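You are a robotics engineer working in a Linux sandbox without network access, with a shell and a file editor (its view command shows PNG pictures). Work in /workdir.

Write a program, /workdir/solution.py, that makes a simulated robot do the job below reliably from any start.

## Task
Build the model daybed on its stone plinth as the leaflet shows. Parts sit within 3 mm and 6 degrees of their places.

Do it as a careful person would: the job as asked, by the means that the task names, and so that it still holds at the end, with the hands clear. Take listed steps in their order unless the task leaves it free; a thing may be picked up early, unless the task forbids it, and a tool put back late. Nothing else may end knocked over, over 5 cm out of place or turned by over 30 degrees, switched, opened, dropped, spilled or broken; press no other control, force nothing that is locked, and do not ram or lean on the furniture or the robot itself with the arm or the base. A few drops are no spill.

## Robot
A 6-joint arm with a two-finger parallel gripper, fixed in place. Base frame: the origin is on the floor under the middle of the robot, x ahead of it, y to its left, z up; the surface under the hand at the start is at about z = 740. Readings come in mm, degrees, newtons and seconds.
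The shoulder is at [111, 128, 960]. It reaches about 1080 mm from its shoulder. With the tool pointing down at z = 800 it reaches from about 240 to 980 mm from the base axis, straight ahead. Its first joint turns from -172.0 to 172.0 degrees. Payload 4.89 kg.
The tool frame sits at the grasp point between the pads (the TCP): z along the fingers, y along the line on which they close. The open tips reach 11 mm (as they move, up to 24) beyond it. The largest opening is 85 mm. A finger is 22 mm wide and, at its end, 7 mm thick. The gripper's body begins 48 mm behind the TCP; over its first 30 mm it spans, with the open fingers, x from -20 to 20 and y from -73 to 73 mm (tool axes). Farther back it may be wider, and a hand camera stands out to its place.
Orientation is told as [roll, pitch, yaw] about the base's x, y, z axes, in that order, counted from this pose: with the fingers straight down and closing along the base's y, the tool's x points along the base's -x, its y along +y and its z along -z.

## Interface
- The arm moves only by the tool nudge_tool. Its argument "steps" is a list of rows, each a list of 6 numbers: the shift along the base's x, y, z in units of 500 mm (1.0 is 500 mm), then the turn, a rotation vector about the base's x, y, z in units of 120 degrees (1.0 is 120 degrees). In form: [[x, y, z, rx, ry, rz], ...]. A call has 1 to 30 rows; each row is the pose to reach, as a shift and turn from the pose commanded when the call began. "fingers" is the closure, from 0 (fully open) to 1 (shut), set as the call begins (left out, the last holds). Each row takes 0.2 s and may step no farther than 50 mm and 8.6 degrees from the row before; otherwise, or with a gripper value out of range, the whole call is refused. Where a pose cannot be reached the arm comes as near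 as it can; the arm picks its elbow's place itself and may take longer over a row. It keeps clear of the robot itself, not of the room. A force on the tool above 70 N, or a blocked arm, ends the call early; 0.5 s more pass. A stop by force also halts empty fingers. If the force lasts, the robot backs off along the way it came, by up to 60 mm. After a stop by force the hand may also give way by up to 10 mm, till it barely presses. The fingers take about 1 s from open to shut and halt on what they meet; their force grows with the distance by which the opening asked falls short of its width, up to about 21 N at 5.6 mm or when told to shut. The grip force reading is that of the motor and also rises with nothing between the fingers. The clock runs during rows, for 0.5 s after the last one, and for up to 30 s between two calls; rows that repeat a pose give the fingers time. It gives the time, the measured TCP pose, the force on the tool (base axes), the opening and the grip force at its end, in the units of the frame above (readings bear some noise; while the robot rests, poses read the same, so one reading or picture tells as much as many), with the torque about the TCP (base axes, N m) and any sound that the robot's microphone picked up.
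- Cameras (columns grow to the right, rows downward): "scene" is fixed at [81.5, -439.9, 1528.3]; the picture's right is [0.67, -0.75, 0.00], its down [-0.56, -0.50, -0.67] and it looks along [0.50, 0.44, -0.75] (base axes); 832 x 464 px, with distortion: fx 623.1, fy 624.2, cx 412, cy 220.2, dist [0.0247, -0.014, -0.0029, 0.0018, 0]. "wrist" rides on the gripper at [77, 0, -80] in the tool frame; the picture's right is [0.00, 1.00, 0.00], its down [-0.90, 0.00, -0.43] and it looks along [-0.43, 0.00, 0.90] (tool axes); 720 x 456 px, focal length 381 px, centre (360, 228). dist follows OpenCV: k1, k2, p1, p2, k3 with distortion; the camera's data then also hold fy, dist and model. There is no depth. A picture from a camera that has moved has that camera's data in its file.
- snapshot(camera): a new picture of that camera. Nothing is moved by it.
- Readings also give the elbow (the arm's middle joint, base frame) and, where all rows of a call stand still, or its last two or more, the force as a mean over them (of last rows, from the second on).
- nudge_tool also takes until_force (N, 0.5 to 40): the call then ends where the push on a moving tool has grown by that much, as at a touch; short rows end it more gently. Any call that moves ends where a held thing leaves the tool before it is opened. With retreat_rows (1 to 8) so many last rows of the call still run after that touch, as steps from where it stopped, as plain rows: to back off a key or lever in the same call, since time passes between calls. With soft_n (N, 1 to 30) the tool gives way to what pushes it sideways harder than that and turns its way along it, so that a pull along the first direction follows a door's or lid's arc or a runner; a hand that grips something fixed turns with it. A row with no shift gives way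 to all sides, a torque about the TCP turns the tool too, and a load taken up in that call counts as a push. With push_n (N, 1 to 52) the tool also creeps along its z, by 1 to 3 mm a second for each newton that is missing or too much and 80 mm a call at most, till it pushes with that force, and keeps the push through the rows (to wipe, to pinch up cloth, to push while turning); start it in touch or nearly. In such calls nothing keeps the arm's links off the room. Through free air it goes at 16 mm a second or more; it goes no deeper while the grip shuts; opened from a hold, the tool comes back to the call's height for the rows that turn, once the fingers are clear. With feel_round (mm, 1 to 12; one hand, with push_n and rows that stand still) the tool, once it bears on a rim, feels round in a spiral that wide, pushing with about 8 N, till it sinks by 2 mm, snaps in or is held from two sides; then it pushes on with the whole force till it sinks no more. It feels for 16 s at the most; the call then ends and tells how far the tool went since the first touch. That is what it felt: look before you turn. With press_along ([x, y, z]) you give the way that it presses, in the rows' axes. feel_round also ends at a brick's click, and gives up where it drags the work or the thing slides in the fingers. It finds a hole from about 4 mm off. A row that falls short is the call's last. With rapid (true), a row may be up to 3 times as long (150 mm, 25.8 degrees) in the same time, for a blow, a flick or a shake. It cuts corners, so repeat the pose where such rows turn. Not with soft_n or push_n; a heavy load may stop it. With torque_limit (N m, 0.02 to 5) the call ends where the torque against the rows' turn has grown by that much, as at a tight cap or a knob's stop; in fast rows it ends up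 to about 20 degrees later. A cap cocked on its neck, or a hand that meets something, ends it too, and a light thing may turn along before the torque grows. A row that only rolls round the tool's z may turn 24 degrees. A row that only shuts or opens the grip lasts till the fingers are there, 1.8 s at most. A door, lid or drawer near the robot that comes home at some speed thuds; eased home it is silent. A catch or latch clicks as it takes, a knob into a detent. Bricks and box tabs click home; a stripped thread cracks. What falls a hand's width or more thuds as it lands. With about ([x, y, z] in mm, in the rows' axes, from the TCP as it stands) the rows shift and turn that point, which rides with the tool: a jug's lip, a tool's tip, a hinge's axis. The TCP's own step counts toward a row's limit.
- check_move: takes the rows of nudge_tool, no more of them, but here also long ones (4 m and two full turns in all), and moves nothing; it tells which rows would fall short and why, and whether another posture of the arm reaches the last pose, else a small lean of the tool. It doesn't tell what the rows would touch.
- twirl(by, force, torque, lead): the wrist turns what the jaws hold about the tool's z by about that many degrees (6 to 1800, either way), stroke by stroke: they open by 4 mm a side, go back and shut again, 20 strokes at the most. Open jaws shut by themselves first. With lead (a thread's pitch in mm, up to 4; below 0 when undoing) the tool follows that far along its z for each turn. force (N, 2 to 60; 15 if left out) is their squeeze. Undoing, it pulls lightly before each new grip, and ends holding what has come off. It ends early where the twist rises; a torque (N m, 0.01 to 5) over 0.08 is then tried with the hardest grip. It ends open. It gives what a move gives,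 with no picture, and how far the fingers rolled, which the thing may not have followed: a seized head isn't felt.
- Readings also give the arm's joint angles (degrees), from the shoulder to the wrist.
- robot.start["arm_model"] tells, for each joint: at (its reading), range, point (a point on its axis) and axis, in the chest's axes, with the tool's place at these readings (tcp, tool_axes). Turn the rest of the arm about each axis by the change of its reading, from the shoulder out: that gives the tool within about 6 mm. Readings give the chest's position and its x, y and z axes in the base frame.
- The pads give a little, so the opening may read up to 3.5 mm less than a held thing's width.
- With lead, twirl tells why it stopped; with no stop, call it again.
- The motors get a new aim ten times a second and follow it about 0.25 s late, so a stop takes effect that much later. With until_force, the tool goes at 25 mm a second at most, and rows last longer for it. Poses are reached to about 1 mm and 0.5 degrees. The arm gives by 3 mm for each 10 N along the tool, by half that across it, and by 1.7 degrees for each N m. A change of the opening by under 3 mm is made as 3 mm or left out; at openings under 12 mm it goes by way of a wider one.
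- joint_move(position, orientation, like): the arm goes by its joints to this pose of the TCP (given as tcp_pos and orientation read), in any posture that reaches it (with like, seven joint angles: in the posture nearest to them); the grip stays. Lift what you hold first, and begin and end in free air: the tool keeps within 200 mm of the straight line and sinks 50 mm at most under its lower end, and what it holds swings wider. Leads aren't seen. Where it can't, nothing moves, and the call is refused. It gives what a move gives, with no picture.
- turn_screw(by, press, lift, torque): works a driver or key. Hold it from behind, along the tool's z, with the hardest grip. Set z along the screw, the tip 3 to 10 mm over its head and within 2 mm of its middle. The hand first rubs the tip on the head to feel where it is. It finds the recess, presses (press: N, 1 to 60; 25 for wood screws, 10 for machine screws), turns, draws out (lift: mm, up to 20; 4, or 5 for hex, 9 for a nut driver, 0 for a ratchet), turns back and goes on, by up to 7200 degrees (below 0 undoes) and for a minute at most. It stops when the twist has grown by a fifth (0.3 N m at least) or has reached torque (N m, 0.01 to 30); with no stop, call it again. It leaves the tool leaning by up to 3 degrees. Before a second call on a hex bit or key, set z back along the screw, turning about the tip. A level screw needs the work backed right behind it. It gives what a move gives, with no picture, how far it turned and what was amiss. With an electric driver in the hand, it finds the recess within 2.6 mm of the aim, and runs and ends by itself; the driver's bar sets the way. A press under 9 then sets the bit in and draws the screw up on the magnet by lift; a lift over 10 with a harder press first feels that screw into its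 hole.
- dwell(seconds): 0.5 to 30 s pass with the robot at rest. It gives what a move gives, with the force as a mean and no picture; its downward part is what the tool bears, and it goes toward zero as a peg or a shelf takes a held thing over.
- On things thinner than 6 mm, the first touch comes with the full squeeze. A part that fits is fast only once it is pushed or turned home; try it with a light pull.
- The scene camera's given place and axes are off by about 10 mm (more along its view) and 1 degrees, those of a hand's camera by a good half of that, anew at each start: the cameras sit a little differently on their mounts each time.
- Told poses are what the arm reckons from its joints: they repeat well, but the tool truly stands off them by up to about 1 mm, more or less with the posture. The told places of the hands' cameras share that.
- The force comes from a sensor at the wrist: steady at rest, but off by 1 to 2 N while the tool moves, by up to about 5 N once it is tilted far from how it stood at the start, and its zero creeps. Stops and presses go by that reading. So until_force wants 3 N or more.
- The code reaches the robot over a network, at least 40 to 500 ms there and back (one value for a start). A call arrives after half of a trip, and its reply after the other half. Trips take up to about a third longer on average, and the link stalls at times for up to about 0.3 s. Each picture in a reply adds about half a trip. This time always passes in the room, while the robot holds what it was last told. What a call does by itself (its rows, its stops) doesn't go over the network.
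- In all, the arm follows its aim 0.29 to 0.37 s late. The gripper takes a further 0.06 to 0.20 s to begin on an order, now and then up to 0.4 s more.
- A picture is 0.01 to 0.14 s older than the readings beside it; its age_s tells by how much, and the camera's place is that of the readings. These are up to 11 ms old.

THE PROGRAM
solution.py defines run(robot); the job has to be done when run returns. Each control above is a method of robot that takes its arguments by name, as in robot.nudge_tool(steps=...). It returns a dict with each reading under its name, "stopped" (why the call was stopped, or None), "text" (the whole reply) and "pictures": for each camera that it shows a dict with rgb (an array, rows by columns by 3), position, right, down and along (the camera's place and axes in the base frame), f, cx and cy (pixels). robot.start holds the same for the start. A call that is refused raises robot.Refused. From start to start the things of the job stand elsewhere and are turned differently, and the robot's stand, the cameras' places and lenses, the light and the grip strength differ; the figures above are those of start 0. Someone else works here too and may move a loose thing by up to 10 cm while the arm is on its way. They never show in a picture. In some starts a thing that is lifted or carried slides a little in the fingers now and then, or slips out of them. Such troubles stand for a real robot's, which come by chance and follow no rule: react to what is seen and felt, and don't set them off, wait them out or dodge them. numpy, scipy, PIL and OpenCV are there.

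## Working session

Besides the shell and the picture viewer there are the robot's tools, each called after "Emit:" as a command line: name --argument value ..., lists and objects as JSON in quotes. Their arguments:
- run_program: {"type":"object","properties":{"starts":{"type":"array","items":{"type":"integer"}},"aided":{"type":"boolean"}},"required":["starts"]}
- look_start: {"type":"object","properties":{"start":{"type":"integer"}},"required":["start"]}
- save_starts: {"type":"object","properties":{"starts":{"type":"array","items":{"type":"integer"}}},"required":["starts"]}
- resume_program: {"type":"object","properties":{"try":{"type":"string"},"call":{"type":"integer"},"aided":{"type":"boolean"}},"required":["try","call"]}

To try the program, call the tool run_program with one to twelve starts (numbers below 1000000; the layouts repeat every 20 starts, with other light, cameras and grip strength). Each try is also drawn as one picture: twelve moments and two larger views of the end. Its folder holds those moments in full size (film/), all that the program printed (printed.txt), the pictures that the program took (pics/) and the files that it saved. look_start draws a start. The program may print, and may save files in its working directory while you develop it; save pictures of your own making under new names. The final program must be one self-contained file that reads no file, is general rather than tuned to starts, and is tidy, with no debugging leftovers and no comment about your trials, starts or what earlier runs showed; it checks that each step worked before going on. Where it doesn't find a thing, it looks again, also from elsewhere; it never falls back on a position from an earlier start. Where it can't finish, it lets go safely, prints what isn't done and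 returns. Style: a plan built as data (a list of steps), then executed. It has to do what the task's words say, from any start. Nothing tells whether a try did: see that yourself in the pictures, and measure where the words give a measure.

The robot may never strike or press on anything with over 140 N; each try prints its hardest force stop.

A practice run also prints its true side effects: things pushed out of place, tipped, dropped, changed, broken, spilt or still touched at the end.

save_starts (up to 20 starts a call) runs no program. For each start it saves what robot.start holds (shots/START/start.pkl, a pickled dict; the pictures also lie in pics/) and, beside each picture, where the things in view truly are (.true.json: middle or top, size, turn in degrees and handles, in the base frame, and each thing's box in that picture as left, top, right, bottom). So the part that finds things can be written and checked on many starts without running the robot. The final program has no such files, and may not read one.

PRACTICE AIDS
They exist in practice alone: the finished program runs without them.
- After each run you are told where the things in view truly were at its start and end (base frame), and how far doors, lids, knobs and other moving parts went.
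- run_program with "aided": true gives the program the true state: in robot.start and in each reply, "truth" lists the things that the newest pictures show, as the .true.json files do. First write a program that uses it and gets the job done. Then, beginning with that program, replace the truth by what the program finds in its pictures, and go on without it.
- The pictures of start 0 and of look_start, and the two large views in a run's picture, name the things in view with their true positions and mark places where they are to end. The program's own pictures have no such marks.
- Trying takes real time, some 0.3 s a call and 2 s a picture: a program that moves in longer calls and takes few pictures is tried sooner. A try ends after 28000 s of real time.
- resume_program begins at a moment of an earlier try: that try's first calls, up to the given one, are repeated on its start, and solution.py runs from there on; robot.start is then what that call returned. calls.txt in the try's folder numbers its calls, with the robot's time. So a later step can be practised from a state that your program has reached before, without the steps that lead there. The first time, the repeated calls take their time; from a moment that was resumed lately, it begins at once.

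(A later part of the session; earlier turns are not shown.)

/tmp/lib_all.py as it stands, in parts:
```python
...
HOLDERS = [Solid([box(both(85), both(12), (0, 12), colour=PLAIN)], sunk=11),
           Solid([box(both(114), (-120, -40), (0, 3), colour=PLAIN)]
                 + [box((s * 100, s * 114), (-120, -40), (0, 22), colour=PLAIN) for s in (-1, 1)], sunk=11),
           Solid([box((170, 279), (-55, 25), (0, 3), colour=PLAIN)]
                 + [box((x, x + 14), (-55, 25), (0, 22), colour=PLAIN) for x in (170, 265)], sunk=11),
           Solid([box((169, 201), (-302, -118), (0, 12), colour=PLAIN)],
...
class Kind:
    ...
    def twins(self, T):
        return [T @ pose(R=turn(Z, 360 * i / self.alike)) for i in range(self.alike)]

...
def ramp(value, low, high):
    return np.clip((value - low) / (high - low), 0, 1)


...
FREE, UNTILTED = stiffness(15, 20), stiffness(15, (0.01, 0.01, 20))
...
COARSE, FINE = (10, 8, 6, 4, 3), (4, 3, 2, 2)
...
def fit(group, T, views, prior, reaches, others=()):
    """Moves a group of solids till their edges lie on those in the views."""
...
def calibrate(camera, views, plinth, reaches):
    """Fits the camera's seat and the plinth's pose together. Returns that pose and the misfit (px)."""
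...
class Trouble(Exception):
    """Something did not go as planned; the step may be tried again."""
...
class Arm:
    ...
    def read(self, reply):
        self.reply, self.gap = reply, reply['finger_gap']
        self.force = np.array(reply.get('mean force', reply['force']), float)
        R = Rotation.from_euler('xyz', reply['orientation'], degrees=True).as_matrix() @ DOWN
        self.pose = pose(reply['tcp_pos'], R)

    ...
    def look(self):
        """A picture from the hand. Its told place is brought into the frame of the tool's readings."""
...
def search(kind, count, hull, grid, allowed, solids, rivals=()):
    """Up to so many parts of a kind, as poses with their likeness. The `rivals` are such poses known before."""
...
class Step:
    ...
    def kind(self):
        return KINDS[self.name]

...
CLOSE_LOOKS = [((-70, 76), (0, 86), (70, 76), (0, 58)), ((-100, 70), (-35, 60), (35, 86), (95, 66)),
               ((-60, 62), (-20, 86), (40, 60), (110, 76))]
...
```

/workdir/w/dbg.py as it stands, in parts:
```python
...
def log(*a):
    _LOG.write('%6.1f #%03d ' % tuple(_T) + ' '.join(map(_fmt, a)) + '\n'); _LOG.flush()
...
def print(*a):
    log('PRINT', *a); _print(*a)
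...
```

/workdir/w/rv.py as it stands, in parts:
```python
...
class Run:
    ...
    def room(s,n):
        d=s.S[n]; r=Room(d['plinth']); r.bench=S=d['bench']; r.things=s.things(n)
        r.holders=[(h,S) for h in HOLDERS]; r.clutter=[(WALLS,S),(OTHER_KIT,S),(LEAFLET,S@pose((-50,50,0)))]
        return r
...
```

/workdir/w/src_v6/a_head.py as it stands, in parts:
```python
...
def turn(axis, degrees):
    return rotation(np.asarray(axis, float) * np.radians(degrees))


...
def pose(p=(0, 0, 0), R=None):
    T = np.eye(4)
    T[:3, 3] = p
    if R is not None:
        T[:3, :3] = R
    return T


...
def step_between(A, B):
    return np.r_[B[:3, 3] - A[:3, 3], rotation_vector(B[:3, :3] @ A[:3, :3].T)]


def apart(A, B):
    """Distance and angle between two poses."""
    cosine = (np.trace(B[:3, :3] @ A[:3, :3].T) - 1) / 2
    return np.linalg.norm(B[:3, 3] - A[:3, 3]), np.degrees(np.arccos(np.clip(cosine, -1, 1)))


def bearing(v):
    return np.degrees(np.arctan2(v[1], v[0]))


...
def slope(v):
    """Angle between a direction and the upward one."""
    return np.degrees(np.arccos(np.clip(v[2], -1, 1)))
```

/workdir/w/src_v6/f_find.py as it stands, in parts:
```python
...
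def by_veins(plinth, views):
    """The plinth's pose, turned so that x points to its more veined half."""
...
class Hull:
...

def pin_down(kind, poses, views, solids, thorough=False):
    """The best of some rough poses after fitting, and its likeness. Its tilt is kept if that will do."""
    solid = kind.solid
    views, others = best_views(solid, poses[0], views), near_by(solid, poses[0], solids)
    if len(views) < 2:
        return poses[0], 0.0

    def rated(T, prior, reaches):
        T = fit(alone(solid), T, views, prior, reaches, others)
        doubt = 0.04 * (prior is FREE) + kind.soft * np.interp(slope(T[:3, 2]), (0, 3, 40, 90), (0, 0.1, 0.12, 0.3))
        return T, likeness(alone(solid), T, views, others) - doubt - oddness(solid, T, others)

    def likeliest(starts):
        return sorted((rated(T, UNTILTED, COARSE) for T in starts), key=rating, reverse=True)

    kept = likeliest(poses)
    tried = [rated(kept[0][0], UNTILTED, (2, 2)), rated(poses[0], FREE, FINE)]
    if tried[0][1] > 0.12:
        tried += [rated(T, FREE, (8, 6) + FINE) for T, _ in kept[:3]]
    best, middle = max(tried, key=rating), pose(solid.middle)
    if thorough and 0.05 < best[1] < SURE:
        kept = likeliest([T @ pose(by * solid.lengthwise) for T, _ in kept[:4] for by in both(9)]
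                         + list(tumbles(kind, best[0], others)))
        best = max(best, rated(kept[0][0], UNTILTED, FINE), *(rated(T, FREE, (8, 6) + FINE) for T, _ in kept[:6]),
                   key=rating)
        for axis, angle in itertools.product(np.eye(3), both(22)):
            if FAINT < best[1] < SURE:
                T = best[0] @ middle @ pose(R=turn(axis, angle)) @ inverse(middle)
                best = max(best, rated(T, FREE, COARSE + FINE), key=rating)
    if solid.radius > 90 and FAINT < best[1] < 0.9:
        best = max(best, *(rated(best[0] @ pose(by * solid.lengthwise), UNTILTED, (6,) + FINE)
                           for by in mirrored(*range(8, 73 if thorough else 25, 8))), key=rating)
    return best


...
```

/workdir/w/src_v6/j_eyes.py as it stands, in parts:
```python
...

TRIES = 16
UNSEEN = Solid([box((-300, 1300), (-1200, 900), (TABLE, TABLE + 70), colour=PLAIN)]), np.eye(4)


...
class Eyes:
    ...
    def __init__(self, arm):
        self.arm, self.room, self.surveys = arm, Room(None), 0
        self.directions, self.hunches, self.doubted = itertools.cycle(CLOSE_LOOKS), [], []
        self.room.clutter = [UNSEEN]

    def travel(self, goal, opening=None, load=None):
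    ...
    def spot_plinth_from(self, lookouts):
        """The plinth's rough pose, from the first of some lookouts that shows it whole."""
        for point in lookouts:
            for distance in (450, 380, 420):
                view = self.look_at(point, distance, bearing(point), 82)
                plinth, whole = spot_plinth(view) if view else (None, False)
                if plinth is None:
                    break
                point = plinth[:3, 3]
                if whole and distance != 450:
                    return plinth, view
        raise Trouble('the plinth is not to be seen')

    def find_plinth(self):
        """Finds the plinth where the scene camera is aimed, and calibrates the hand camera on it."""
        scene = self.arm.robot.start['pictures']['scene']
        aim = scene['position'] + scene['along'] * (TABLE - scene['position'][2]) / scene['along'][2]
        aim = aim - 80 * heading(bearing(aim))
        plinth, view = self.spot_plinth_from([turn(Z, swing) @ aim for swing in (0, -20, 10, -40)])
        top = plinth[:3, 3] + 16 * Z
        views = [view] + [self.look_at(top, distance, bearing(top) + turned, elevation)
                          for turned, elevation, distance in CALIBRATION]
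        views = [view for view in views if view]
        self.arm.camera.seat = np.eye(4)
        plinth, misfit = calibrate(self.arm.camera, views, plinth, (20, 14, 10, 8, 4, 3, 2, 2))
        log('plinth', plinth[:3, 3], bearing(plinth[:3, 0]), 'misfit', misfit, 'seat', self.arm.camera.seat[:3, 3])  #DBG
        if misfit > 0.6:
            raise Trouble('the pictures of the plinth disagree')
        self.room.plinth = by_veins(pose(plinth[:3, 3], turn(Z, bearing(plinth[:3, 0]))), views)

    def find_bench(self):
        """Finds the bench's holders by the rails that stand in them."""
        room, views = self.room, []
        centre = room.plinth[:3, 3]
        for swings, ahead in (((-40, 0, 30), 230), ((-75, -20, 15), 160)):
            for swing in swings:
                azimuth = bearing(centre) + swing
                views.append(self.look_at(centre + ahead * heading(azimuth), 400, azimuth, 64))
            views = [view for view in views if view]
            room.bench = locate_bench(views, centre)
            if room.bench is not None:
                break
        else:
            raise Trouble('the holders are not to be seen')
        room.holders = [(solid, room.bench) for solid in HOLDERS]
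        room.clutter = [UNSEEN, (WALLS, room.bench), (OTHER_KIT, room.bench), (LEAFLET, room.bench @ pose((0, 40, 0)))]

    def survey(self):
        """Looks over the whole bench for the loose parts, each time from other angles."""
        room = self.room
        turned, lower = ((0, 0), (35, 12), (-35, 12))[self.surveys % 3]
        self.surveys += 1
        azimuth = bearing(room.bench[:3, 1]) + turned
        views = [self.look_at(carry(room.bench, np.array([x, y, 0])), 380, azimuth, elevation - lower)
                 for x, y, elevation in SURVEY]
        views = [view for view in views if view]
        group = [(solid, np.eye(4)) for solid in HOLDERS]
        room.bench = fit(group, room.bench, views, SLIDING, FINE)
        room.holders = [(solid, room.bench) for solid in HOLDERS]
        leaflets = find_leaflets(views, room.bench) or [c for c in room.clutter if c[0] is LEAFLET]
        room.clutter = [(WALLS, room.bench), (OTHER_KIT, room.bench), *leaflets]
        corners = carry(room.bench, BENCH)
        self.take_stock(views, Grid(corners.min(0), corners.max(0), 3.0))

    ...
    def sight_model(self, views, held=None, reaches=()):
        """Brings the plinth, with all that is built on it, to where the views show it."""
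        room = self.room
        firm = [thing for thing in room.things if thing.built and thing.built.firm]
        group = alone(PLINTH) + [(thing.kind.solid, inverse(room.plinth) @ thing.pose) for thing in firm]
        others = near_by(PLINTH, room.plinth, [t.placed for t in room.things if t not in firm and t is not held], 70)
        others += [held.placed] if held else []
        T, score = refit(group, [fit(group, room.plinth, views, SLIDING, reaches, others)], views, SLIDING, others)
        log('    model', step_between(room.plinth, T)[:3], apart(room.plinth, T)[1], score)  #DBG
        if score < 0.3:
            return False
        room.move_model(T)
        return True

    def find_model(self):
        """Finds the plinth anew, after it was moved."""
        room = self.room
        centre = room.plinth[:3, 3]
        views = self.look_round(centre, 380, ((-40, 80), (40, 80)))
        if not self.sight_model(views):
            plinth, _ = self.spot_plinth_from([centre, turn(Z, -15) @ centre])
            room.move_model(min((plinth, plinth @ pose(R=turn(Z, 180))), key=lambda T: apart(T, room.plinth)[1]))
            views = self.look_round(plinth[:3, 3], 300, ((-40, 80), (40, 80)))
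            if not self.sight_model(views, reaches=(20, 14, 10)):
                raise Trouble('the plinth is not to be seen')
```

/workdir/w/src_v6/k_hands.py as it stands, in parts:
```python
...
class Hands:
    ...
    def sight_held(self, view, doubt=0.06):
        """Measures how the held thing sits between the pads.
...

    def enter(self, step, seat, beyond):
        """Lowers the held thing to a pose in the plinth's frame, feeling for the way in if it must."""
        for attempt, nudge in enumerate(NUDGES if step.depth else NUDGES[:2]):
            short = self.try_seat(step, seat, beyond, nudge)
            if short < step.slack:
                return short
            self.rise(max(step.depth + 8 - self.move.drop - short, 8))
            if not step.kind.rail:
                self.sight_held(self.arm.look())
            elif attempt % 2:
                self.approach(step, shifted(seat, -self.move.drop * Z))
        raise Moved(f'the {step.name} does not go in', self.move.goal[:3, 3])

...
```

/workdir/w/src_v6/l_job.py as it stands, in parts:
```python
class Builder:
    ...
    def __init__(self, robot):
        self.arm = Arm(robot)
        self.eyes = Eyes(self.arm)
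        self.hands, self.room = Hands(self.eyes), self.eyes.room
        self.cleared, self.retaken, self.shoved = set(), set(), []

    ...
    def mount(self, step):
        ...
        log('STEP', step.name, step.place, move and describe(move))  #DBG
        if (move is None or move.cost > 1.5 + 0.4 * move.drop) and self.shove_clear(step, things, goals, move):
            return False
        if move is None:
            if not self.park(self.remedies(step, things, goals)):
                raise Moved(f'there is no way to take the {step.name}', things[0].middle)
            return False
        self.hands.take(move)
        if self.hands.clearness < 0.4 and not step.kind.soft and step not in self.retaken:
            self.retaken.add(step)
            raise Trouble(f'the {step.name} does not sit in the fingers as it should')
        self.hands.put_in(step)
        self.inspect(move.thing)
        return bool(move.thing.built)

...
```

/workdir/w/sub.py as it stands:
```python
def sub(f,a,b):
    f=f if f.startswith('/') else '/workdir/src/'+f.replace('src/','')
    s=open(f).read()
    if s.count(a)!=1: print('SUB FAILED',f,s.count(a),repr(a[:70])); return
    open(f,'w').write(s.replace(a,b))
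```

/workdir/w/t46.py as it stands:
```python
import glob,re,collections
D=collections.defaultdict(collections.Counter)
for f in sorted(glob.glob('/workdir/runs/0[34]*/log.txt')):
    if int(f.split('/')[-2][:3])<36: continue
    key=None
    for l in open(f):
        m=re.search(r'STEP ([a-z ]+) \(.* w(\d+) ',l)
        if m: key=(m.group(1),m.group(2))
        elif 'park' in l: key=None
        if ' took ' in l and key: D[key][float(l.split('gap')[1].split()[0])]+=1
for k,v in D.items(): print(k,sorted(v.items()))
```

```bash
cd /workdir && sed -i 's/0\[34\]\*/0[345]*/' w/t46.py && python3 w/t46.py; sed -n 80,243p src/h_grip.py; cat src/c_parts.py | sed -n 1,206p
```

```text
('bolster', '16') [(0.0, 1), (15.8, 2), (15.9, 6), (16.0, 49), (16.1, 28), (16.3, 1)]
('leg', '18') [(17.5, 7), (17.6, 19), (17.7, 10), (17.8, 5), (17.9, 32), (18.0, 75), (18.1, 24)]
('short apron', '18') [(17.8, 4), (17.9, 18), (18.0, 48), (18.1, 16)]
('long apron', '18') [(0.0, 1), (17.8, 4), (17.9, 19), (18.0, 70), (18.1, 16), (18.4, 2)]
('seat frame', '14') [(13.9, 26), (14.0, 21), (14.1, 12)]
('yellow pad', '37') [(0.0, 1), (36.7, 5), (36.8, 14), (36.9, 5), (37.1, 2), (37.2, 12), (37.3, 1), (37.6, 1), (38.0, 1)]
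('red pad', '37') [(36.7, 4), (36.8, 16), (36.9, 7), (37.1, 3), (37.2, 11), (37.3, 1)]
('low table', '46') [(45.5, 2), (45.6, 1), (45.8, 1), (45.9, 2), (46.0, 26), (46.1, 6)]
('cushion', '36') [(35.1, 1), (35.2, 1), (35.3, 2), (35.5, 22), (35.6, 27), (35.7, 16), (35.9, 3), (36.0, 12), (36.1, 2)]
('backrest', '8') [(7.9, 7), (8.0, 22), (8.1, 11), (8.2, 1)]
('armrest', '8') [(7.9, 12), (8.0, 46), (8.1, 22), (8.2, 3)]
('bolster', '70') [(69.8, 1), (69.9, 2), (70.0, 1), (71.5, 1)]
('low table', '70') [(70.0, 2), (70.1, 1)]
                    grips += [Grip(inverse(thing.pose) @ tool, high - low, cost, True)] * int(askew < 28)
    return grips


def way_out(tool):
    """The way nearest to straight up in which the open jaws can leave a part; also for a stack of poses."""
    closing = tool[..., :3, 1]
    return unit(Z - closing * closing[..., 2:])


def reach_cost(kin, chart, tools, fine=False):
    """The cost of having the tool at these poses and over them; infinite where the arm can't.

    Upright tools with level jaws cost least. For `fine` work the camera has to look down from above.
    """
    tilt = np.degrees(np.arccos(np.clip(-tools[:, 2, 2], -1, 1)))
    allowed = (tilt < 36) & (tools[:, 2, 0] > -0.35) if fine else tilt < STEEPEST
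    for rise in (0, HOVER + 15):
        lifted = tools.copy()
        lifted[:, :3, 3] += rise * way_out(tools)
        allowed &= kin.reaches(lifted, chart)
    q = kin.solve(lifted)[0]
    cost = ((tilt / 35) ** 2 + tilt / 50 + np.abs(tools[:, 2, 1])
            + ramp(-q[:, 2], -35, -12) + 0.4 * ramp(np.abs(q[:, 5]), 120, 169))
    return np.where(allowed, cost, np.inf)


def jaw_room(relief, solid, T, grip, spares):
    """The cheapest opening at which the hand can come down on a part or leave it: (cost, opening)."""
    tool = T @ grip.tool
    way = way_out(tool)
    passed = [shifted(tool, rise * way) for rise in ((0,) if way[2] > 0.995 else (0, 12, 30, HOVER))]
    shut = relief.tightness(tool, hand_skin(round(grip.width)))
    best = np.inf, None
    for spare, cost in spares:
        gap = min(round(grip.width + spare), 85)
        if shut + cost < best[0]:
            cost += max(shut, *(relief.tightness(P, hand_skin(gap)) for P in passed))
            hand = carry(grip.tool, hand_skin(gap, 4.0))
            hand = hand[np.linalg.norm(hand - solid.middle, axis=1) < solid.radius + 45]
            if cost < best[0] and all(solid.distance(hand + rise * way @ T[:3, :3]).min() > 0.8
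                                      for rise in (0, 6, 14, 26, 40)):
                best = cost, gap
    return best


TAKING, LEAVING = ((18, 0), (12, 0.15), (7, 0.5)), ((12, 0), (6, 0.2))


def plan_move(kin, room, thing, goals, drops=(0,), without=(), limit=np.inf, rough=None):
    """The best way to bring a thing to one of some poses, or None. Things in `without` count as gone.

    If it need not be done finely, the `rough` grips that may be used as well are given.
    """
    solid, grips = thing.kind.solid, grips_of(thing.kind, False) + (rough or [])
    tools, chart = np.array([grip.tool for grip in grips]), room.chart(thing, *without)
    costs = reach_cost(kin, chart, thing.pose @ tools) + [grip.cost for grip in grips]
    usable = np.flatnonzero(np.isfinite(costs))
    if not len(usable) or not len(goals):
        return None
    costs = costs[usable, None] + np.array([reach_cost(kin, chart, goal @ tools[usable], rough is None)
                                            for goal in goals]).T

    @functools.cache
    def relief(x, y):
        return room.close_up(np.array([x, y]), thing, *without)

    @functools.cache
    def taking(grip):
        return jaw_room(relief(*thing.middle[:2]), solid, thing.pose, grip, TAKING)

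    best = None
    for index in np.argsort(costs, axis=None):
        row, column = np.unravel_index(index, costs.shape)
        grip, goal = grips[usable[row]], goals[column]
        if costs[row, column] >= limit:
            break
        take_cost, take_gap = taking(grip)
        for drop in drops:
            cost = costs[row, column] + take_cost + 0.4 * drop
            if cost < limit:
                there = relief(*np.round(carry(goal, solid.middle)[:2], -1))
                leave_cost, leave_gap = jaw_room(there, solid, shifted(goal, drop * Z), grip, LEAVING)
                if cost + leave_cost < limit:
                    limit = cost + leave_cost
                    best = Move(limit, thing, grip, goal, take_gap, leave_gap, drop)
    return best


def plan_parking(kin, room, thing, without=()):
    """A way to put a thing on a perch or a free spot, if may be so that it can be got further from there."""
    kind = thing.kind
    step = thing.built or next(step for step in room.open_steps(PLAN) if step.kind is kind)
    seats, gone = kind.twins(room.seat_of(step)), [thing, *without, *filter(room.on_plinth, room.loose())]
    others = [solid for solid in room.solids(thing, *without) if solid[0] not in HOLDERS]
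    drops, rough = (0, 5, 10, 15) if kind.perches else (0,), grips_of(kind, True)
    better = [T for T, rest in (room.bench @ np.array(perch) for perch in kind.perches)
              if not near_by(kind.solid, T, others, 10)
              and plan_move(kin, room, Thing(kind, rest), seats, step.drops, gone)]
    move, fallback = plan_move(kin, room, thing, better, drops, without, rough=rough), None
    if move:
        return move
    for R in kind.parks:
        stage = goals = room.free_places(thing, R)
        while move := plan_move(kin, room, thing, goals, drops, without, rough=rough):
            parked, fallback = Thing(kind, move.goal), fallback or move
            if (plan_move(kin, room, parked, seats, step.drops, gone)
                    or plan_move(kin, room, parked, better, drops, gone, rough=rough)):
                return move
            goals = [T for T in goals if apart(T, move.goal)[1] > 1]
        better += stage
    return fallback


def plan_rescue(kin, room, thing, without=()):
    """A way to take a thing anyhow and lay it on a free spot, tipped so that it falls toward its best side.

    Not for a firmly seated one: pulled askew it would jam, and lift the model.
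    """
    kind, R = thing.kind, thing.pose[:3, :3]
    if thing.built and thing.built.firm:
        return None
    grips = grips_of(kind, True) + edgy_grips(thing, room.close_up(thing.middle, thing, *without))
    best = max((kind.parks[0][2] * (s, s, 1) for s in (-1, 1)), key=lambda up: up @ R[2])
    axis = unit(np.cross(best, R[2]) + 0.02 * kind.solid.lengthwise)
    wrong = np.degrees(np.arccos(np.clip(best @ R[2], -1, 1)))
    for angle in sorted({min(wrong, most) for most in (100, 58, 35, 0)}, reverse=True):
        goals = room.free_places(thing, R @ turn(axis, angle), 3)
        if move := plan_move(kin, room, thing, goals, (0, 5, 10), without, rough=grips):
            return move
    return None


def plan_shove(kin, room, thing):
    """A way to bring a flat thing sideways into the clear with the open finger tips, or None.

    They push it from behind or, where there is no room for that, drag a long one by its top. Given
    are the tool's first pose, its shift, the opening, and whether it drags.
    """
    solid, relief, chart = thing.kind.solid, room.close_up(thing.middle, thing), room.chart(thing)
    (end, side, top), best = solid.high, (np.inf, None)
    gap = min(round(0.8 * end), 70)
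    hand, manners = hand_skin(gap), (False, True) if end > 50 else (False,)
    if top > 16 or slope(thing.pose[:3, 2]) > 5:
        return None
    for drags, way, lean, camera, length in itertools.product(
            manners, both(unit(thing.pose[:3, 1] * (1, 1, 0))), (0, 15, 25, 35, 45), (0, 180), (20, 30, 45)):
        R = turn(np.cross(Z, way), lean) @ turn(Z, bearing(way) + camera) @ DOWN
        points = hand @ R.T
        points[:, 2] += (height := (top if drags else 2.5) - points[:, 2].min())
        behind = (points[points[:, 2] < top + drags] @ way).max() + (-8 if drags else side + 3)
        start = pose(thing.middle * (1, 1, 0) + (TABLE + height) * Z - behind * way, R)
        swept = [shifted(start, way * (length + 3) * t) for t in (0, 0.5, 1)]
        there = shifted(thing.pose, length * way)
        cost = (reach_cost(kin, chart, np.array(swept)).max() + max(relief.tightness(T, hand) for T in swept)
                + relief.tightness(shifted(there, 2 * Z), solid.skin(4.0)) + 3 * drags - length / 200)
        if cost < best[0]:
            cost += min(grip.cost + jaw_room(relief, solid, there, grip, TAKING)[0]
                        for grip in grips_of(thing.kind, False) if grip.tool[2, 2] < -0.999)
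            if cost < best[0]:
                best = cost, (start, length * way, gap, drags)
    return best[1]


# ---------------------------------------------------------------- the kit

PIN_X, PIN_Y, BAR_X = 104.0, 45.0, 62.0
PINS = [(x, y) for x in both(PIN_X) for y in both(PIN_Y)]


def tenon(hx, hy, x=0.0):
    return stack((oblong(hx - 1, hy - 1, x), 0), (oblong(hx, hy, x), 1.5), (oblong(hx, hy, x), 10))


def valance(half, arcs, top):
    """The scalloped board under an apron."""
    span = 2 * half / arcs
    pieces = [box(both(half), both(3), (3.6, top))]
    for x in np.linspace(-half, half, arcs + 1):
        ends = [(np.clip(x + dx, -half, half), z) for dx, z in ((0, 0), (-0.3 * span, 3.6), (0.3 * span, 3.6))]
        pieces.append(Piece([(px, y, z) for px, z in ends for y in both(3)]))
    return pieces


def padded(hx, hy, height, colour, x=0.0, bevel=1.2):
    def outline(inset):
        return [p + (x, 0) for p in soft_oblong(hx - inset, hy - inset, 1.5, 1)]
    return stack((outline(bevel), 0), (outline(0), bevel), (outline(0), height - bevel),
                 (outline(bevel), height), colour=colour, rounded=True)


PLINTH = Solid([box(both(130), both(70), (0, 16), colour=STONE)],
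               [rim(oblong(5.5, 5.5, x, y), 16) for x, y in PINS], spacing=3.0, sunk=15)
PLINTH_SPACE = Solid([box(both(130), both(70), (0, 200), colour=PLAIN)])
LEG = Solid([tenon(5, 5),
             stack((oblong(9, 9), 10), (oblong(9, 9), 14), (oblong(7, 7), 17)),
             stack((oblong(7, 7), 17), (oblong(9, 9), 27), (oblong(9, 9), 40)),
             stack((circle(3.05), 40), (circle(3.05), 58), (circle(1.5), 61), rounded=True)], spacing=1.0)
SHORT_APRON = Solid([box(both(54), both(9), (12, 17)), box(both(35.5), both(9), (17, 22)),
                     *valance(35, 3, 12)],
                    [rim(circle(3.6, x), z) for x in both(PIN_Y) for z in (12, 17)], spacing=1.5)
LONG_APRON = Solid([box(both(113), both(9), (17, 22)), *valance(94, 5, 17)],
                   [rim(circle(3.6, x), z) for x in both(PIN_X) for z in (17, 22)])
FRAME = Solid([box(both(115), (s * 38, s * 56), (0, 12)) for s in (-1, 1)]
              + [box((s * 97, s * 115), both(38), (0, 12)) for s in (-1, 1)]
              + [box((x - 7, x + 7), both(38), (0, 8)) for x in (-BAR_X, 0, BAR_X)],
              [rim(circle(3.6, x, y), 12) for x, y in PINS]
              + [rim(oblong(12.5, 3, x, 47), 12) for x in both(55)]
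              + [rim(oblong(3, 20.5, x, -5), 12) for x in both(106)], spacing=3.0)
RED_PAD, YELLOW_PAD = (Solid([padded(96.5, 18.5, 12, colour)], spacing=3.0) for colour in (CLOTH, YELLOW))
BOLSTER = Solid([stack(*[(outline, z) for z in (0, 14.5)], colour=colour, rounded=True) for outline, colour in (
    (oblong(19.6, 7.6), CLOTH),
    *(([(s * x, y) for x, y in soft_oblong(34.5, 7.6, 3, 2) if x > 0] + [(s * 19.6, y) for y in both(7.6)], YELLOW)
      for s in (-1, 1)))],
    [rim([(x, y) for y in both(7)], 14.5) for x in both(19.6)], spacing=1.5)
CUSHION = Solid([stack(*[(soft_oblong(half, half, 8.2), z) for half, z in ((16, 0), (17.7, 5.5), (16.8, 11.2))],
                       colour=YELLOW, rounded=True)], spacing=1.5)
LOW_TABLE = Solid([box(both(35), both(23), (20, 24)), box(both(33), both(21), (14, 20))]
                  + [stack((oblong(3, 3, x, y), 0), (oblong(3, 3, x, y), 14))
                     for x in both(30) for y in both(18)], spacing=1.5)
BACKREST = Solid([box(both(110), both(4), (10, 39)), box(both(52), both(4), (39, 45)),
                  tenon(12, 2.5, -55), tenon(12, 2.5, 55)])
ARMREST = Solid([box(both(47), both(4), (10, 27)), box((-20, 47), both(4), (27, 36)), tenon(20, 2.5)],
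                spacing=1.5)


# The bench: fixed holders, told from the middle of the backrest's one, with y toward the leaflet.
HOLDERS = [Solid([box(both(85), both(12), (0, 12), colour=PLAIN)], sunk=11),
           Solid([box(both(114), (-120, -40), (0, 3), colour=PLAIN)]
                 + [box((s * 100, s * 114), (-120, -40), (0, 22), colour=PLAIN) for s in (-1, 1)], sunk=11),
           Solid([box((170, 279), (-55, 25), (0, 3), colour=PLAIN)]
                 + [box((x, x + 14), (-55, 25), (0, 22), colour=PLAIN) for x in (170, 265)], sunk=11),
           Solid([box((169, 201), (-302, -118), (0, 12), colour=PLAIN)],
                 [rim(oblong(5.75, 5.75, 185, y), 12) for y in (-282, -234, -186, -138)], sunk=11),
           Solid([box((236, 308), (-284, -216), (0, 12), colour=PLAIN)], sunk=11)]
# How parts stand in their holders, and the racks' outer top edges, with x pointing away from the rack.
RACKED = {'backrest': [pose((0, 0, 2))], 'armrest': [pose((x, -250, 2), turn(Z, 90)) for x in (249, 295)],
          'long apron': [pose((0, y, 5)) for y in (-55, -105)]}
LEDGES = [pose((x, y, 22), turn(Z, yaw))
          for x, y, yaw in ((-114, -80, 180), (114, -80, 0), (170, -15, 180), (279, -15, 0))]
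# The parts of another kit stand to the right: a rack of posts, a roof and a base.
OTHER_KIT = Solid([box((450, 590), (-314, -234), (0, 12), colour=PLAIN),
                   box((461, 579), (-307, -241), (0, 160), colour=PLAIN),
                   stack(*[([(520, -92) + radius * heading(a)[:2] for a in range(0, 360, 60)], z)
                           for radius, z in ((98, 0), (98, 14), (12, 70))], colour=PLAIN),
                   box((615, 860), (-340, -100), (0, 60), colour=PLAIN)])
WALLS = Solid([box((-700, -467), (-1200, 500), (0, 1500), colour=PLAIN),
               box((-700, 1500), (255, 500), (0, 1500), colour=PLAIN)])
BENCH = rim([(-455, -600), (600, -600), (600, 240), (-455, 240)], 0)
# A leaflet leans on its stand; it is told from the middle of its lower edge.
LEAFLET = Solid([stack((oblong(214, 104, 0, 98), 0), (oblong(214, 28, 0, 174), 268), colour=PLAIN)])


@dataclass(eq=False)
class Pinch:
    """A way to hold a part: the axis closed along, where the faces lie on it, and where the tips may
    be on the other two. These axes may be turned about x by a `roll`. A `rough` pinch only serves to
    set the part down better."""
    axis: int
    faces: tuple
    spots: tuple
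    heights: tuple
    cost: float = 0.0
    rough: bool = False
    roll: float = 0.0


@dataclass(eq=False)
class Kind:
    """A kind of part: how many there are, its turns that look alike, and how it may lie and be held.

    The rounder its edges, the greater the `doubt` in what a picture shows of it between the fingers;
    a `rail` shows only its edge there, and a `soft` part has no sharp outline at all. What can't be
    stood up in one go has `perches`: pairs of poses on the bench. Let go in the first, it tips into
    the second, in which it can be taken properly. `parks` are the ways to leave it on the bare table,
    the best first.
    """
    name: str
    solid: Solid
    count: int
    alike: int
    rests: list
    pinches: list
    doubt: float = 0.02
    rail: bool = False
    soft: bool = False
    perches: list = ()
    parks: list = (np.eye(3),)

    def flips(self, T):
        """A pose, and the one end for end if that is easily taken for it."""
        return [T, T @ pose(R=turn(Z, 180))] if self.alike == 1 else [T]

    def twins(self, T):
        return [T @ pose(R=turn(Z, 360 * i / self.alike)) for i in range(self.alike)]

    def nearest(self, T, other):
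        """That twin of a pose which is turned most like another pose."""
        return min(self.twins(T), key=lambda twin: apart(twin, other)[1])


def rolled(*angles, about=X):
    return [turn(about, angle) for angle in angles]


def mirrored(*values):
    return sorted({s * value for value in values for s in (-1, 1)})


def propped(height, *places):
    """Perches of a rail that lies aslant on a ledge, its foot outward; it touches at this height and place."""
    flat = np.array([-Y, Z, -X]).T
    return [[ledge @ pose(R=turn(Y, angle)) @ pose(4 * Z, flat @ turn(Z, face)) @ pose((-x, 0, -z))
             for angle, z in ((30, height), (50, 30.5))] for ledge in LEDGES for face in (0, 180) for x in places]


def teetering(apron, rolls, *places):
    """Perches of an apron that lies across its rack, rolled on to one edge of its top board."""
    top = Solid(apron.pieces[:1])
    return [[resting(top, turn(Z, yaw) @ R, place, 22) for R in rolled(roll, 0)]
            for roll in rolls for yaw in (0, 180) for place in places]


PAD_PINCHES = [Pinch(1, both(18.5), mirrored(30), (2, 5.5, 7.5)),
               Pinch(1, both(18.5), mirrored(0, 50, 70), (5.5, 7.5), 1)]
KINDS = {kind.name: kind for kind in (
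    Kind('seat frame', FRAME, 1, 1, rolled(0),
         [Pinch(0, both(7), mirrored(0), (1.8, 3.5)), Pinch(0, both(7), mirrored(15), (1.8, 3.5), 1)]),
    Kind('red pad', RED_PAD, 1, 2, rolled(0), PAD_PINCHES, doubt=0.6),
    Kind('yellow pad', YELLOW_PAD, 1, 2, rolled(0), PAD_PINCHES, doubt=0.6),
    Kind('long apron', LONG_APRON, 2, 2, rolled(0, 71, 180),
         [Pinch(1, both(9), mirrored(40), (11, 15)), Pinch(1, both(9), mirrored(0, 20, 60, 75), (11, 15), 1),
          Pinch(1, both(9), mirrored(0, 40, 75), (20,), 1, rough=True),
          Pinch(1, both(3), mirrored(19, 56), (8, 11), 0.5, rough=True),
          *(Pinch(2, (-0.4, 23.2), mirrored(19, 56), (-1.2 * s,), 1, rough=True, roll=19 * s) for s in (-1, 1))],
         perches=teetering(LONG_APRON, both(50), (0, -80)), parks=rolled(71, 119)),
    Kind('backrest', BACKREST, 1, 2, rolled(0, 90, 40),
         [Pinch(1, both(4), mirrored(45), (24, 29)), Pinch(1, both(4), mirrored(0, 60), (24, 29), 1),
          Pinch(2, (10, 45), mirrored(0, 25), mirrored(1, 2.5), rough=True),
          Pinch(2, (10, 39), mirrored(82, 100), mirrored(1, 2.5), 1, rough=True)],
         rail=True, perches=propped(30, -20, 20), parks=rolled(90)),
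    Kind('low table', LOW_TABLE, 1, 2, rolled(0, 90, 180),
         [Pinch(1, both(23), mirrored(0, 15), (12, 16)), Pinch(0, both(35), mirrored(0, 10), (12, 16), 0.2),
          Pinch(0, both(35), range(-18, 19, 6), (12, 16, 20), 1, rough=True),
          Pinch(0, both(33), range(-18, 19, 6), (8, 11, 14, 17), 1, rough=True)],
         parks=rolled(0, 90, 180)),
    Kind('short apron', SHORT_APRON, 2, 2, rolled(0, 63, 90, 180),
         [Pinch(1, both(9), mirrored(0, 10, 22), (9, 12, 15)),
          Pinch(0, both(35.25), range(-14, 15, 2), range(-6, 34, 2), 1, rough=True)],
         perches=teetering(SHORT_APRON, mirrored(0, 30, 50), (224.5, -15)), parks=rolled(0, 90, 180)),
    Kind('armrest', ARMREST, 2, 1, rolled(0, 90, -90, 40, -40),
         [Pinch(1, both(4), (0, 10, 20, 33), (16, 24, 28, 30)), Pinch(1, both(4), (-35, -20), (16, 20), 0.5),
          Pinch(2, (10, 36), (33, 37), mirrored(1, 2.5), rough=True),
          Pinch(2, (10, 27), (-33, -37), mirrored(1, 2.5), 0.5, rough=True),
          Pinch(0, (-20, 47), range(-8, 9, 2), range(30, 45, 2), 1, rough=True)],
         rail=True, perches=propped(27, -23), parks=rolled(90, -90)),
    Kind('bolster', BOLSTER, 2, 2, rolled(0),
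         [Pinch(1, both(8), mirrored(0, 12, 24), (3, 6)), Pinch(0, both(35), mirrored(0), (3, 6), 0.5),
          Pinch(1, both(8), mirrored(0, 12, 24, 36), (6, 9, 11), 1, rough=True),
          Pinch(0, both(35), mirrored(0, 6), (6, 9, 11), 1, rough=True)],
         soft=True),
    Kind('cushion', CUSHION, 2, 4, rolled(0),
         [Pinch(axis, both(17.85), mirrored(0, 5), (3, 5)) for axis in (0, 1)]
         + [Pinch(axis, both(17.85), mirrored(0, 5, 10), (5, 7, 8.5, 10), 1, rough=True) for axis in (0, 1)],
         soft=True),
    Kind('leg', LEG, 4, 4, rolled(0, 55, 90, about=Y),
         [Pinch(axis, both(9), mirrored(0, 4, 8), (19, 24, 29, 33)) for axis in (0, 1)],
         parks=rolled(0, 90, about=Y)))}
```

```bash
cd /workdir && python3 - <<'E'
import glob,re,collections
D=collections.defaultdict(list)
for f in sorted(glob.glob('/workdir/runs/0[345]*/log.txt')):
    if int(f.split('/')[-2][:3])<33: continue
    key=None
    for l in open(f):
        m=re.search(r'STEP ([a-z ]+) \(',l)
        if m: key=m.group(1)
        m=re.search(r' in short (\S+)',l)
        if m and key in('short apron','long apron','seat frame','leg','backrest','armrest'):
            s=float(m.group(1))
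            D[key].append((s,f.split('/')[-2]))
for k,v in D.items():
    print(k,len(v),[(s,n) for s,n in v if s>2.4])
E
sed -n 1,151p src/e_arm.py
```

```text
leg 211 [(2.46, '033_start126'), (9.15, '033_start134'), (9.52, '033_start134'), (9.86, '033_start134'), (2.94, '039_start127'), (2.57, '039_start131'), (2.47, '039_start140'), (2.49, '044_start158'), (2.44, '048_start164'), (2.6, '048_start165'), (2.56, '048_start169')]
short apron 104 [(2.53, '048_start164')]
long apron 221 [(3.84, '048_start169'), (7.64, '048_start170'), (16.78, '048_start170'), (16.41, '048_start170'), (16.33, '048_start170'), (7.71, '048_start170'), (12.91, '048_start170'), (10.92, '048_start170'), (5.61, '048_start170'), (9.88, '048_start170'), (8.77, '048_start170'), (12.42, '048_start170'), (5.84, '048_start170'), (12.92, '048_start170'), (10.65, '048_start170'), (6.09, '048_start170'), (11.96, '048_start170'), (7.72, '048_start170'), (11.28, '048_start170'), (11.1, '048_start170'), (5.68, '048_start170'), (7.42, '048_start170'), (8.04, '048_start170'), (6.94, '048_start170'), (7.41, '048_start170'), (12.87, '048_start170'), (11.0, '048_start170'), (6.44, '048_start170'), (12.86, '048_start170'), (7.55, '048_start170'), (8.4, '048_start170'), (13.54, '048_start170'), (15.8, '048_start170'), (13.35, '048_start170'), (10.62, '048_start170'), (7.73, '048_start178'), (14.43, '048_start178'), (8.16, '048_start178'), (11.11, '048_start178'), (10.66, '048_start178'), (10.45, '048_start178'), (21.89, '048_start178'), (19.99, '048_start178'), (20.03, '048_start178'), (21.18, '048_start178'), (14.8, '048_start178'), (19.27, '048_start178'), (18.73, '048_start178'), (18.87, '048_start178'), (19.14, '048_start178'), (19.13, '048_start178'), (14.14, '048_start178'), (19.03, '048_start178'), (18.7, '048_start178'),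 (18.47, '048_start178'), (18.93, '048_start178'), (18.88, '048_start178'), (14.37, '048_start178'), (19.28, '048_start178'), (18.82, '048_start178'), (18.19, '048_start178'), (18.36, '048_start178'), (18.98, '048_start178'), (13.96, '048_start178'), (19.37, '048_start178'), (14.32, '048_start178'), (18.96, '048_start178'), (19.17, '048_start178'), (19.0, '048_start178'), (14.73, '048_start178'), (18.87, '048_start178'), (18.98, '048_start178'), (18.89, '048_start178'), (20.08, '048_start178'), (19.02, '048_start178'), (18.51, '048_start178'), (19.1, '048_start178'), (18.87, '048_start178'), (18.91, '048_start178'), (18.6, '048_start178'), (18.73, '048_start178'), (18.57, '048_start178'), (18.97, '048_start178'), (18.99, '048_start178'), (18.91, '048_start178'), (18.85, '048_start178'), (18.93, '048_start178'), (13.96, '048_start178'), (18.77, '048_start178'), (18.52, '048_start178'), (18.65, '048_start178'), (19.08, '048_start178'), (19.21, '048_start178'), (18.16, '048_start178'), (18.64, '048_start178'), (18.83, '048_start178'), (18.69, '048_start178'), (18.93, '048_start178'), (18.46, '048_start178'), (18.42, '048_start178'), (19.05, '048_start178'), (18.33, '048_start178'), (18.76, '048_start178'), (18.43, '048_start178'), (19.33, '048_start178'), (14.09, '048_start178'), (19.16, '048_start178'), (18.67, '048_start178'), (18.34, '048_start178'), (18.27, '048_start178'), (18.61, '048_start178'), (18.59, '048_start178'), (18.75, '048_start178'), (18.2, '048_start178'), (18.53, '048_start178'), (19.83, '048_start178'), (18.6, '048_start178'), (18.49, '048_start178'), (18.53, '048_start178')]
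seat frame 50 [(2.51, '033_start132')]
backrest 54 [(9.87, '033_start128'), (10.12, '039_start136'), (4.11, '039_start139'), (12.03, '042_start150'), (11.99, '042_start150'), (2.44, '043_start156'), (10.62, '048_start167'), (10.29, '048_start167'), (10.34, '048_start167')]
armrest 110 [(4.96, '033_start125'), (4.08, '033_start125'), (5.01, '033_start126'), (6.62, '033_start133'), (5.85, '033_start133'), (3.92, '039_start131'), (5.53, '039_start131'), (3.64, '039_start131'), (4.77, '039_start136'), (4.86, '039_start136'), (4.55, '039_start136'), (4.52, '039_start136'), (4.43, '039_start136'), (4.07, '039_start136'), (6.38, '043_start153'), (2.99, '043_start160'), (5.43, '048_start164'), (5.35, '048_start164'), (5.45, '048_start164')]
# ---------------------------------------------------------------- the arm

GIVE = 0.3  # mm that the arm gives for each newton


class Trouble(Exception):
    """Something did not go as planned; the step may be tried again."""


class Kinematics:
    """Joint angles of the arm, elbow up, for stacks of tool poses."""

    def __init__(self, start):
        model = start['arm_model']
        points = np.array(model['point']) + start['chest position']
        self.base = points[0]
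        side = np.array(model['axis'][1])

        def in_plane(v):
            return np.linalg.norm(v - side * (v @ side))

        self.upper, self.fore = in_plane(points[3] - points[1]), in_plane(points[4] - points[3])
        self.offset = (points[5] - points[0]) @ side
        to_tcp = np.array(model['tcp']) + start['chest position'] - points[5]
        self.wrist, self.hand = abs(to_tcp @ model['axis'][5]), abs(to_tcp @ model['axis'][6])

    def solve(self, poses):
        """Angles (swing, shoulder, elbow, pitch, bend, roll) and the middles of the wrist's links."""
        x, z = poses[:, :3, 0], poses[:, :3, 2]
        centre = poses[:, :3, 3] - self.hand * z
        c = centre - self.base
        flat = np.maximum(np.hypot(c[:, 0], c[:, 1]), self.offset + 1)
        swing = np.arctan2(c[:, 1], c[:, 0]) - np.arcsin(self.offset / flat)
        out = np.c_[np.cos(swing), np.sin(swing), 0 * swing]
        side = np.cross(Z, out)
        u = unit(np.cross(z, side))
        w = c - self.wrist * u
        r, h = (w * out).sum(1), w[:, 2]
        cosine = (r ** 2 + h ** 2 - self.upper ** 2 - self.fore ** 2) / (2 * self.upper * self.fore)
        elbow = np.arccos(np.clip(cosine, -1, 1))
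        shoulder = np.arctan2(r, h) - np.arctan2(self.fore * np.sin(elbow),
                                                 self.upper + self.fore * np.cos(elbow))
        pitch = shoulder + elbow + np.pi / 2 - np.arctan2((u * out).sum(1), u[:, 2])
        bend = np.arccos(np.clip((z * side).sum(1), -1, 1))
        roll = np.arctan2(-(x * np.cross(z, u)).sum(1), -(x * u).sum(1))
        second = centre - self.wrist * u
        links = np.stack([centre, second, second - (self.offset - 7) * side], axis=1)
        return np.degrees(np.c_[swing, shoulder, elbow, pitch, bend, roll]), links, r

    def reaches(self, poses, chart, spare=1.0):
        """Can the arm take these poses, clear of itself and the room? A goal wants something to spare."""
        q, links, out = self.solve(poses)
        swing, _, elbow, pitch, bend, roll = q.T
        folded = np.abs(pitch - 88)
        return ((elbow > 5 + 12 * spare) & (elbow < 156 - 6 * spare) & (out > 100 + 10 * spare)
                & (folded < 143 - 5 * spare) & (np.abs(roll) < 173 - 4 * spare) & (np.abs(swing) < 107 - 3 * spare)
                & (bend > 18 + 4 * spare) & (bend < 143 - 4 * spare - 14 * ramp(folded, 60, 110))
                & (chart.over(links, 60).min(1) > 68 + 10 * spare))


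def leaning(axis):
    """The shortest turn from straight down to this tool axis."""
    normal = np.cross(-Z, axis)
    return rotation(unit(normal) * np.arctan2(np.linalg.norm(normal), -axis[2]))


def yaw_of(T):
    return bearing((leaning(T[:3, 2]).T @ T[:3, :3] @ DOWN)[:, 0])


def upright(p, yaw, tilt=0.0):
    """A tool pose whose camera looks toward the yaw; a tilt leans the fingers that way too."""
    return pose(p, turn(Z, yaw) @ turn(Y, -tilt) @ DOWN)


def straight(A, B, pace=46.0, swing=7.8):
    step = step_between(A, B)
    n = int(np.ceil(max(np.linalg.norm(step[:3]) / pace, np.degrees(np.linalg.norm(step[3:])) / swing, 1)))
    return [stepped(A, step * (i + 1) / n) for i in range(n)]


class Arm:
    """Sends poses to the robot and keeps its last readings."""

    def __init__(self, robot):
        self.robot, self.kin = robot, Kinematics(robot.start)
        self.read(robot.start)
        self.aim, self.opening = self.pose, self.gap
        self.camera = Camera(table_chroma(robot.start['pictures']['wrist']['rgb']))
        self.biases = []

    def read(self, reply):
        self.reply, self.gap = reply, reply['finger_gap']
        self.force = np.array(reply.get('mean force', reply['force']), float)
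        R = Rotation.from_euler('xyz', reply['orientation'], degrees=True).as_matrix() @ DOWN
        self.pose = pose(reply['tcp_pos'], R)

    def follow(self, poses, opening=None, **options):
        """Goes through the poses. False if a call was stopped or fell short."""
        if opening is not None:
            self.opening = float(np.clip(opening, 0, 85.3))
            options['fingers'] = 1 - self.opening / 85.3
        for first in range(0, len(poses), 30):
            batch = poses[first:first + 30]
            steps = [step_between(self.aim, T) for T in batch]
            rows = [[*map(float, s[:3] / 500), *map(float, np.degrees(s[3:]) / 120)] for s in steps]
            self.read(self.robot.nudge_tool(steps=rows, **options))
            self.aim = batch[-1]
            distance, angle = apart(self.pose, self.aim)
            if self.reply['stopped'] or distance > 4 + GIVE * np.linalg.norm(self.force) or angle > 2:
                if 'until_force' not in options: log('  !short', distance, angle, self.reply['text'][-200:])  #DBG
                self.aim = self.pose
                return False
        return True

    def line(self, T, pace=46.0, rest=0, **options):
        return self.follow(straight(self.aim, T, pace) + [T] * rest, **options)

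    def swing(self, A, B):
        """Poses on an arc round the robot from A to B; the wrist rolls the way that its joint allows."""
        rolls = self.kin.solve(np.array([A, B]))[0]
        first, last = yaw_of(A), yaw_of(B)
        last += 360 * np.round((first + np.diff(rolls[:, 0] - rolls[:, 5])[0] - last) / 360)
        lean = np.degrees(np.arccos(np.clip(A[:3, 2] @ B[:3, 2], -1, 1)))
        a, b = (np.array([np.hypot(*T[:2, 3]), bearing(T[:3, 3]), T[2, 3]]) for T in (A, B))
        length = np.linalg.norm((b - a) * (1, np.radians(max(a[0], b[0])), 1))
        n = int(np.ceil(max(length / 46, np.hypot(last - first, 1.2 * lean) / 7.0, 1)))
        poses = []
        for t in np.arange(1, n + 1) / n:
            axis, (radius, angle, height) = unit(A[:3, 2] * (1 - t) + B[:3, 2] * t), a + t * (b - a)
            poses.append(pose(radius * heading(angle) + height * Z,
                              leaning(axis) @ turn(Z, first + t * (last - first)) @ DOWN))
        return [T for pair in zip([A] + poses, poses) for T in straight(*pair, 48, 8.3)]

    def look(self):
        """A picture from the hand. Its told place is brought into the frame of the tool's readings."""
        view = View(self.robot.snapshot(camera='wrist')['pictures']['wrist'], self.camera, self.gap)
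        bias = view.tool[:3, 3] - self.pose[:3, 3]
        self.biases.append(bias)
        view.told = shifted(view.told, -(bias + np.mean(self.biases[-25:], axis=0)) / 2)
        view.mask_hand()
        return view


def aimed(point, distance, azimuth, elevation, seat=np.eye(4)):
    """The tool pose at which the camera looks at a point."""
    T = upright((0, 0, 0), azimuth, 90 - elevation - 25.46)
    camera = T @ MOUNT @ seat
    return shifted(T, point - distance * camera[:3, 2] - camera[:3, 3])
```

```bash
cd /workdir && rm -rf w/src_v6 && cp -r src w/src_v6 && python3 - <<'E'
exec(open('w/sub.py').read())
# 1a
sub('j_eyes.py',"""        self.directions, self.hunches, self.doubted = itertools.cycle(CLOSE_LOOKS), [], []
""","""        self.directions, self.hunches, self.doubted = itertools.cycle(CLOSE_LOOKS), [], []
        self.gauge_views, self.faintest = [], 0.2
""")
sub('j_eyes.py',"""        self.room.plinth = by_veins(pose(plinth[:3, 3], turn(Z, bearing(plinth[:3, 0]))), views)
""","""        self.room.plinth, self.gauge_views = by_veins(levelled(plinth), views), views

    def refine_camera(self, views):
        \"\"\"Calibrates anew with far views added: they tell the camera's roll from the plinth's turn.\"\"\"
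        camera, seat = self.arm.camera, self.arm.camera.seat
        plinth, misfit = calibrate(camera, self.gauge_views + views, self.room.plinth, FINE)
        log('refined', step_between(seat, camera.seat) * (1, 1, 1, 57, 57, 57), step_between(self.room.plinth, plinth) * (1, 1, 1, 57, 57, 57), misfit)  #DBG
        self.gauge_views = []
        if misfit < MISFIT:
            self.room.plinth = levelled(plinth)
        else:
            camera.seat = seat
""")
sub('j_eyes.py',"if misfit > 0.6:","if misfit > MISFIT:")
sub('j_eyes.py',"TRIES = 16\n","TRIES = 16\nMISFIT = 0.6  # px by which the views of a calibration may disagree\n")
sub('j_eyes.py',"""        room.holders = [(solid, room.bench) for solid in HOLDERS]
        room.clutter = [UNSEEN,""","""        self.gauge_views = self.gauge_views + views
        room.holders = [(solid, room.bench) for solid in HOLDERS]
        room.clutter = [UNSEEN,""")
sub('j_eyes.py',"""        group = [(solid, np.eye(4)) for solid in HOLDERS]
        room.bench = fit(""","""        if self.gauge_views:
            self.refine_camera(views)
        group = [(solid, np.eye(4)) for solid in HOLDERS]
        room.bench = fit(""")
# 2
sub('j_eyes.py',"""        if score < 0.3:
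            return False""","""        if score < (self.faintest if max(apart(room.plinth, T)) < 2.5 else 0.3):
            return False""")
sub('j_eyes.py',"""        \"\"\"Finds the plinth anew, after it was moved.\"\"\"
""","""        \"\"\"Finds the plinth anew, after it seemed to have moved. If it has not, fainter views of it will do.\"\"\"
""")
sub('j_eyes.py',"""                raise Trouble('the plinth is not to be seen')

""","""                raise Trouble('the plinth is not to be seen')
        elif np.linalg.norm(room.plinth[:3, 3] - centre) < 2:
            self.faintest /= 2

""")
# 1b
sub('f_find.py',"""def pin_down(kind""","""def unrest(kind, T):
    \"\"\"By how many degrees a pose is tipped from the nearest way in which the part comes to rest.\"\"\"
    return min(slope(twin[:3, :3] @ R[2]) for twin in kind.twins(T) for R in kind.rests)


def pin_down(kind""")
sub('f_find.py',"""    def likeliest(starts):
        return sorted((rated(T, UNTILTED, COARSE) for T in starts), key=rating, reverse=True)
""","""    def merit(pair):
        return pair[1] - 0.08 * (not kind.soft) * ramp(unrest(kind, pair[0]), 4, 12)

    def likeliest(starts):
        return sorted((rated(T, UNTILTED, COARSE) for T in starts), key=merit, reverse=True)
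""")
sub('f_find.py',"""for T, _ in kept[:6]),
                   key=rating)""","""for T, _ in kept[:6]),
                   key=merit)""")
sub('f_find.py',"best = max(best, rated(T, FREE, COARSE + FINE), key=rating)","best = max(best, rated(T, FREE, COARSE + FINE), key=merit)")
# 1c
sub('l_job.py',"""        if self.hands.clearness < 0.4 and not step.kind.soft and step not in self.retaken:
            self.retaken.add(step)
""","""        faults = 2 * (self.arm.gap > move.grip.width + 0.35) + (self.hands.clearness < 0.4)
        if faults > self.retaken.count(step) and not step.kind.soft:
            self.retaken.append(step)
""")
sub('l_job.py',"self.cleared, self.retaken, self.shoved = set(), set(), []","self.cleared, self.retaken, self.shoved = set(), [], []")
# 1d
sub('k_hands.py',"""    def enter(self, step, seat, beyond):""","""    def binds(self, step, short):
        \"\"\"Is a held apron well down on both its pins? Lifted off again, it would take the legs with it.\"\"\"
        before = self.hold
        if not step.firm or step.depth < 15 or short > step.depth - 6:
            return False
        self.sight_held(self.arm.look())
        return max(apart(before, self.hold)) < 1.5

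    def enter(self, step, seat, beyond):""")
sub('k_hands.py',"            if short < step.slack:\n","            if short < step.slack or self.binds(step, short):\n")
E
cat src/a_head.py; grep -n "turn(Z, bearing(" src/*.py
```

```text
"""Builds the model daybed on its plinth, step by step as the leaflet shows.

Every part has a solid model. The hand camera is calibrated on the plinth, the parts are found by
fitting their models to pictures, and each grip and path is checked against what stands around.
Lengths are in mm, angles in degrees, and a pose is a 4 x 4 matrix.
"""
import copy
import functools
import itertools
import operator
from dataclasses import dataclass, replace

import cv2
import numpy as np
from scipy import ndimage
from scipy.spatial import ConvexHull
from scipy.spatial.transform import Rotation

TABLE = 740.0
X, Y, Z = np.eye(3)
DOWN = np.diag([-1.0, 1.0, -1.0])


# ---------------------------------------------------------------- poses

def unit(v):
    v = np.asarray(v, float)
    return v / np.maximum(np.linalg.norm(v, axis=-1, keepdims=True), 1e-12)


def turn(axis, degrees):
    return rotation(np.asarray(axis, float) * np.radians(degrees))


def rotation(vector):
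    return cv2.Rodrigues(np.asarray(vector, float))[0]


def rotation_vector(R):
    return Rotation.from_matrix(R).as_rotvec()


def pose(p=(0, 0, 0), R=None):
    T = np.eye(4)
    T[:3, 3] = p
    if R is not None:
        T[:3, :3] = R
    return T


def inverse(T):
    return pose(-T[:3, :3].T @ T[:3, 3], T[:3, :3].T)


def carry(T, points):
    return points @ T[:3, :3].T + T[:3, 3]


def shifted(T, by):
    return pose(T[:3, 3] + by, T[:3, :3])


def stepped(T, step):
    """T after a shift and a turn (radians) about its own origin, both in the outer frame."""
    return pose(T[:3, 3] + step[:3], rotation(step[3:]) @ T[:3, :3])


def step_between(A, B):
    return np.r_[B[:3, 3] - A[:3, 3], rotation_vector(B[:3, :3] @ A[:3, :3].T)]


def apart(A, B):
    """Distance and angle between two poses."""
    cosine = (np.trace(B[:3, :3] @ A[:3, :3].T) - 1) / 2
    return np.linalg.norm(B[:3, 3] - A[:3, 3]), np.degrees(np.arccos(np.clip(cosine, -1, 1)))


def bearing(v):
    return np.degrees(np.arctan2(v[1], v[0]))


def heading(degrees):
    return np.array([np.cos(np.radians(degrees)), np.sin(np.radians(degrees)), 0.0])


def wrapped(degrees):
    return (degrees + 180) % 360 - 180


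def slope(v):
    """Angle between a direction and the upward one."""
    return np.degrees(np.arccos(np.clip(v[2], -1, 1)))


src/f_find.py:241:        lain = resting(solid, turn(Z, bearing(flipped[:3, :3] @ solid.lengthwise)) @ turn(X, roll) @ lying, place)
src/f_find.py:383:                bench = pose((*T[:2, 3], TABLE + place[2, 3]), turn(Z, bearing(T[:3, 0]) + flip)) @ inverse(place)
src/g_room.py:59:                return pose((*T[:2, 3], TABLE + place[2, 3]), turn(Z, bearing(T[:3, 0])))
src/h_grip.py:227:        R = turn(np.cross(Z, way), lean) @ turn(Z, bearing(way) + camera) @ DOWN
```

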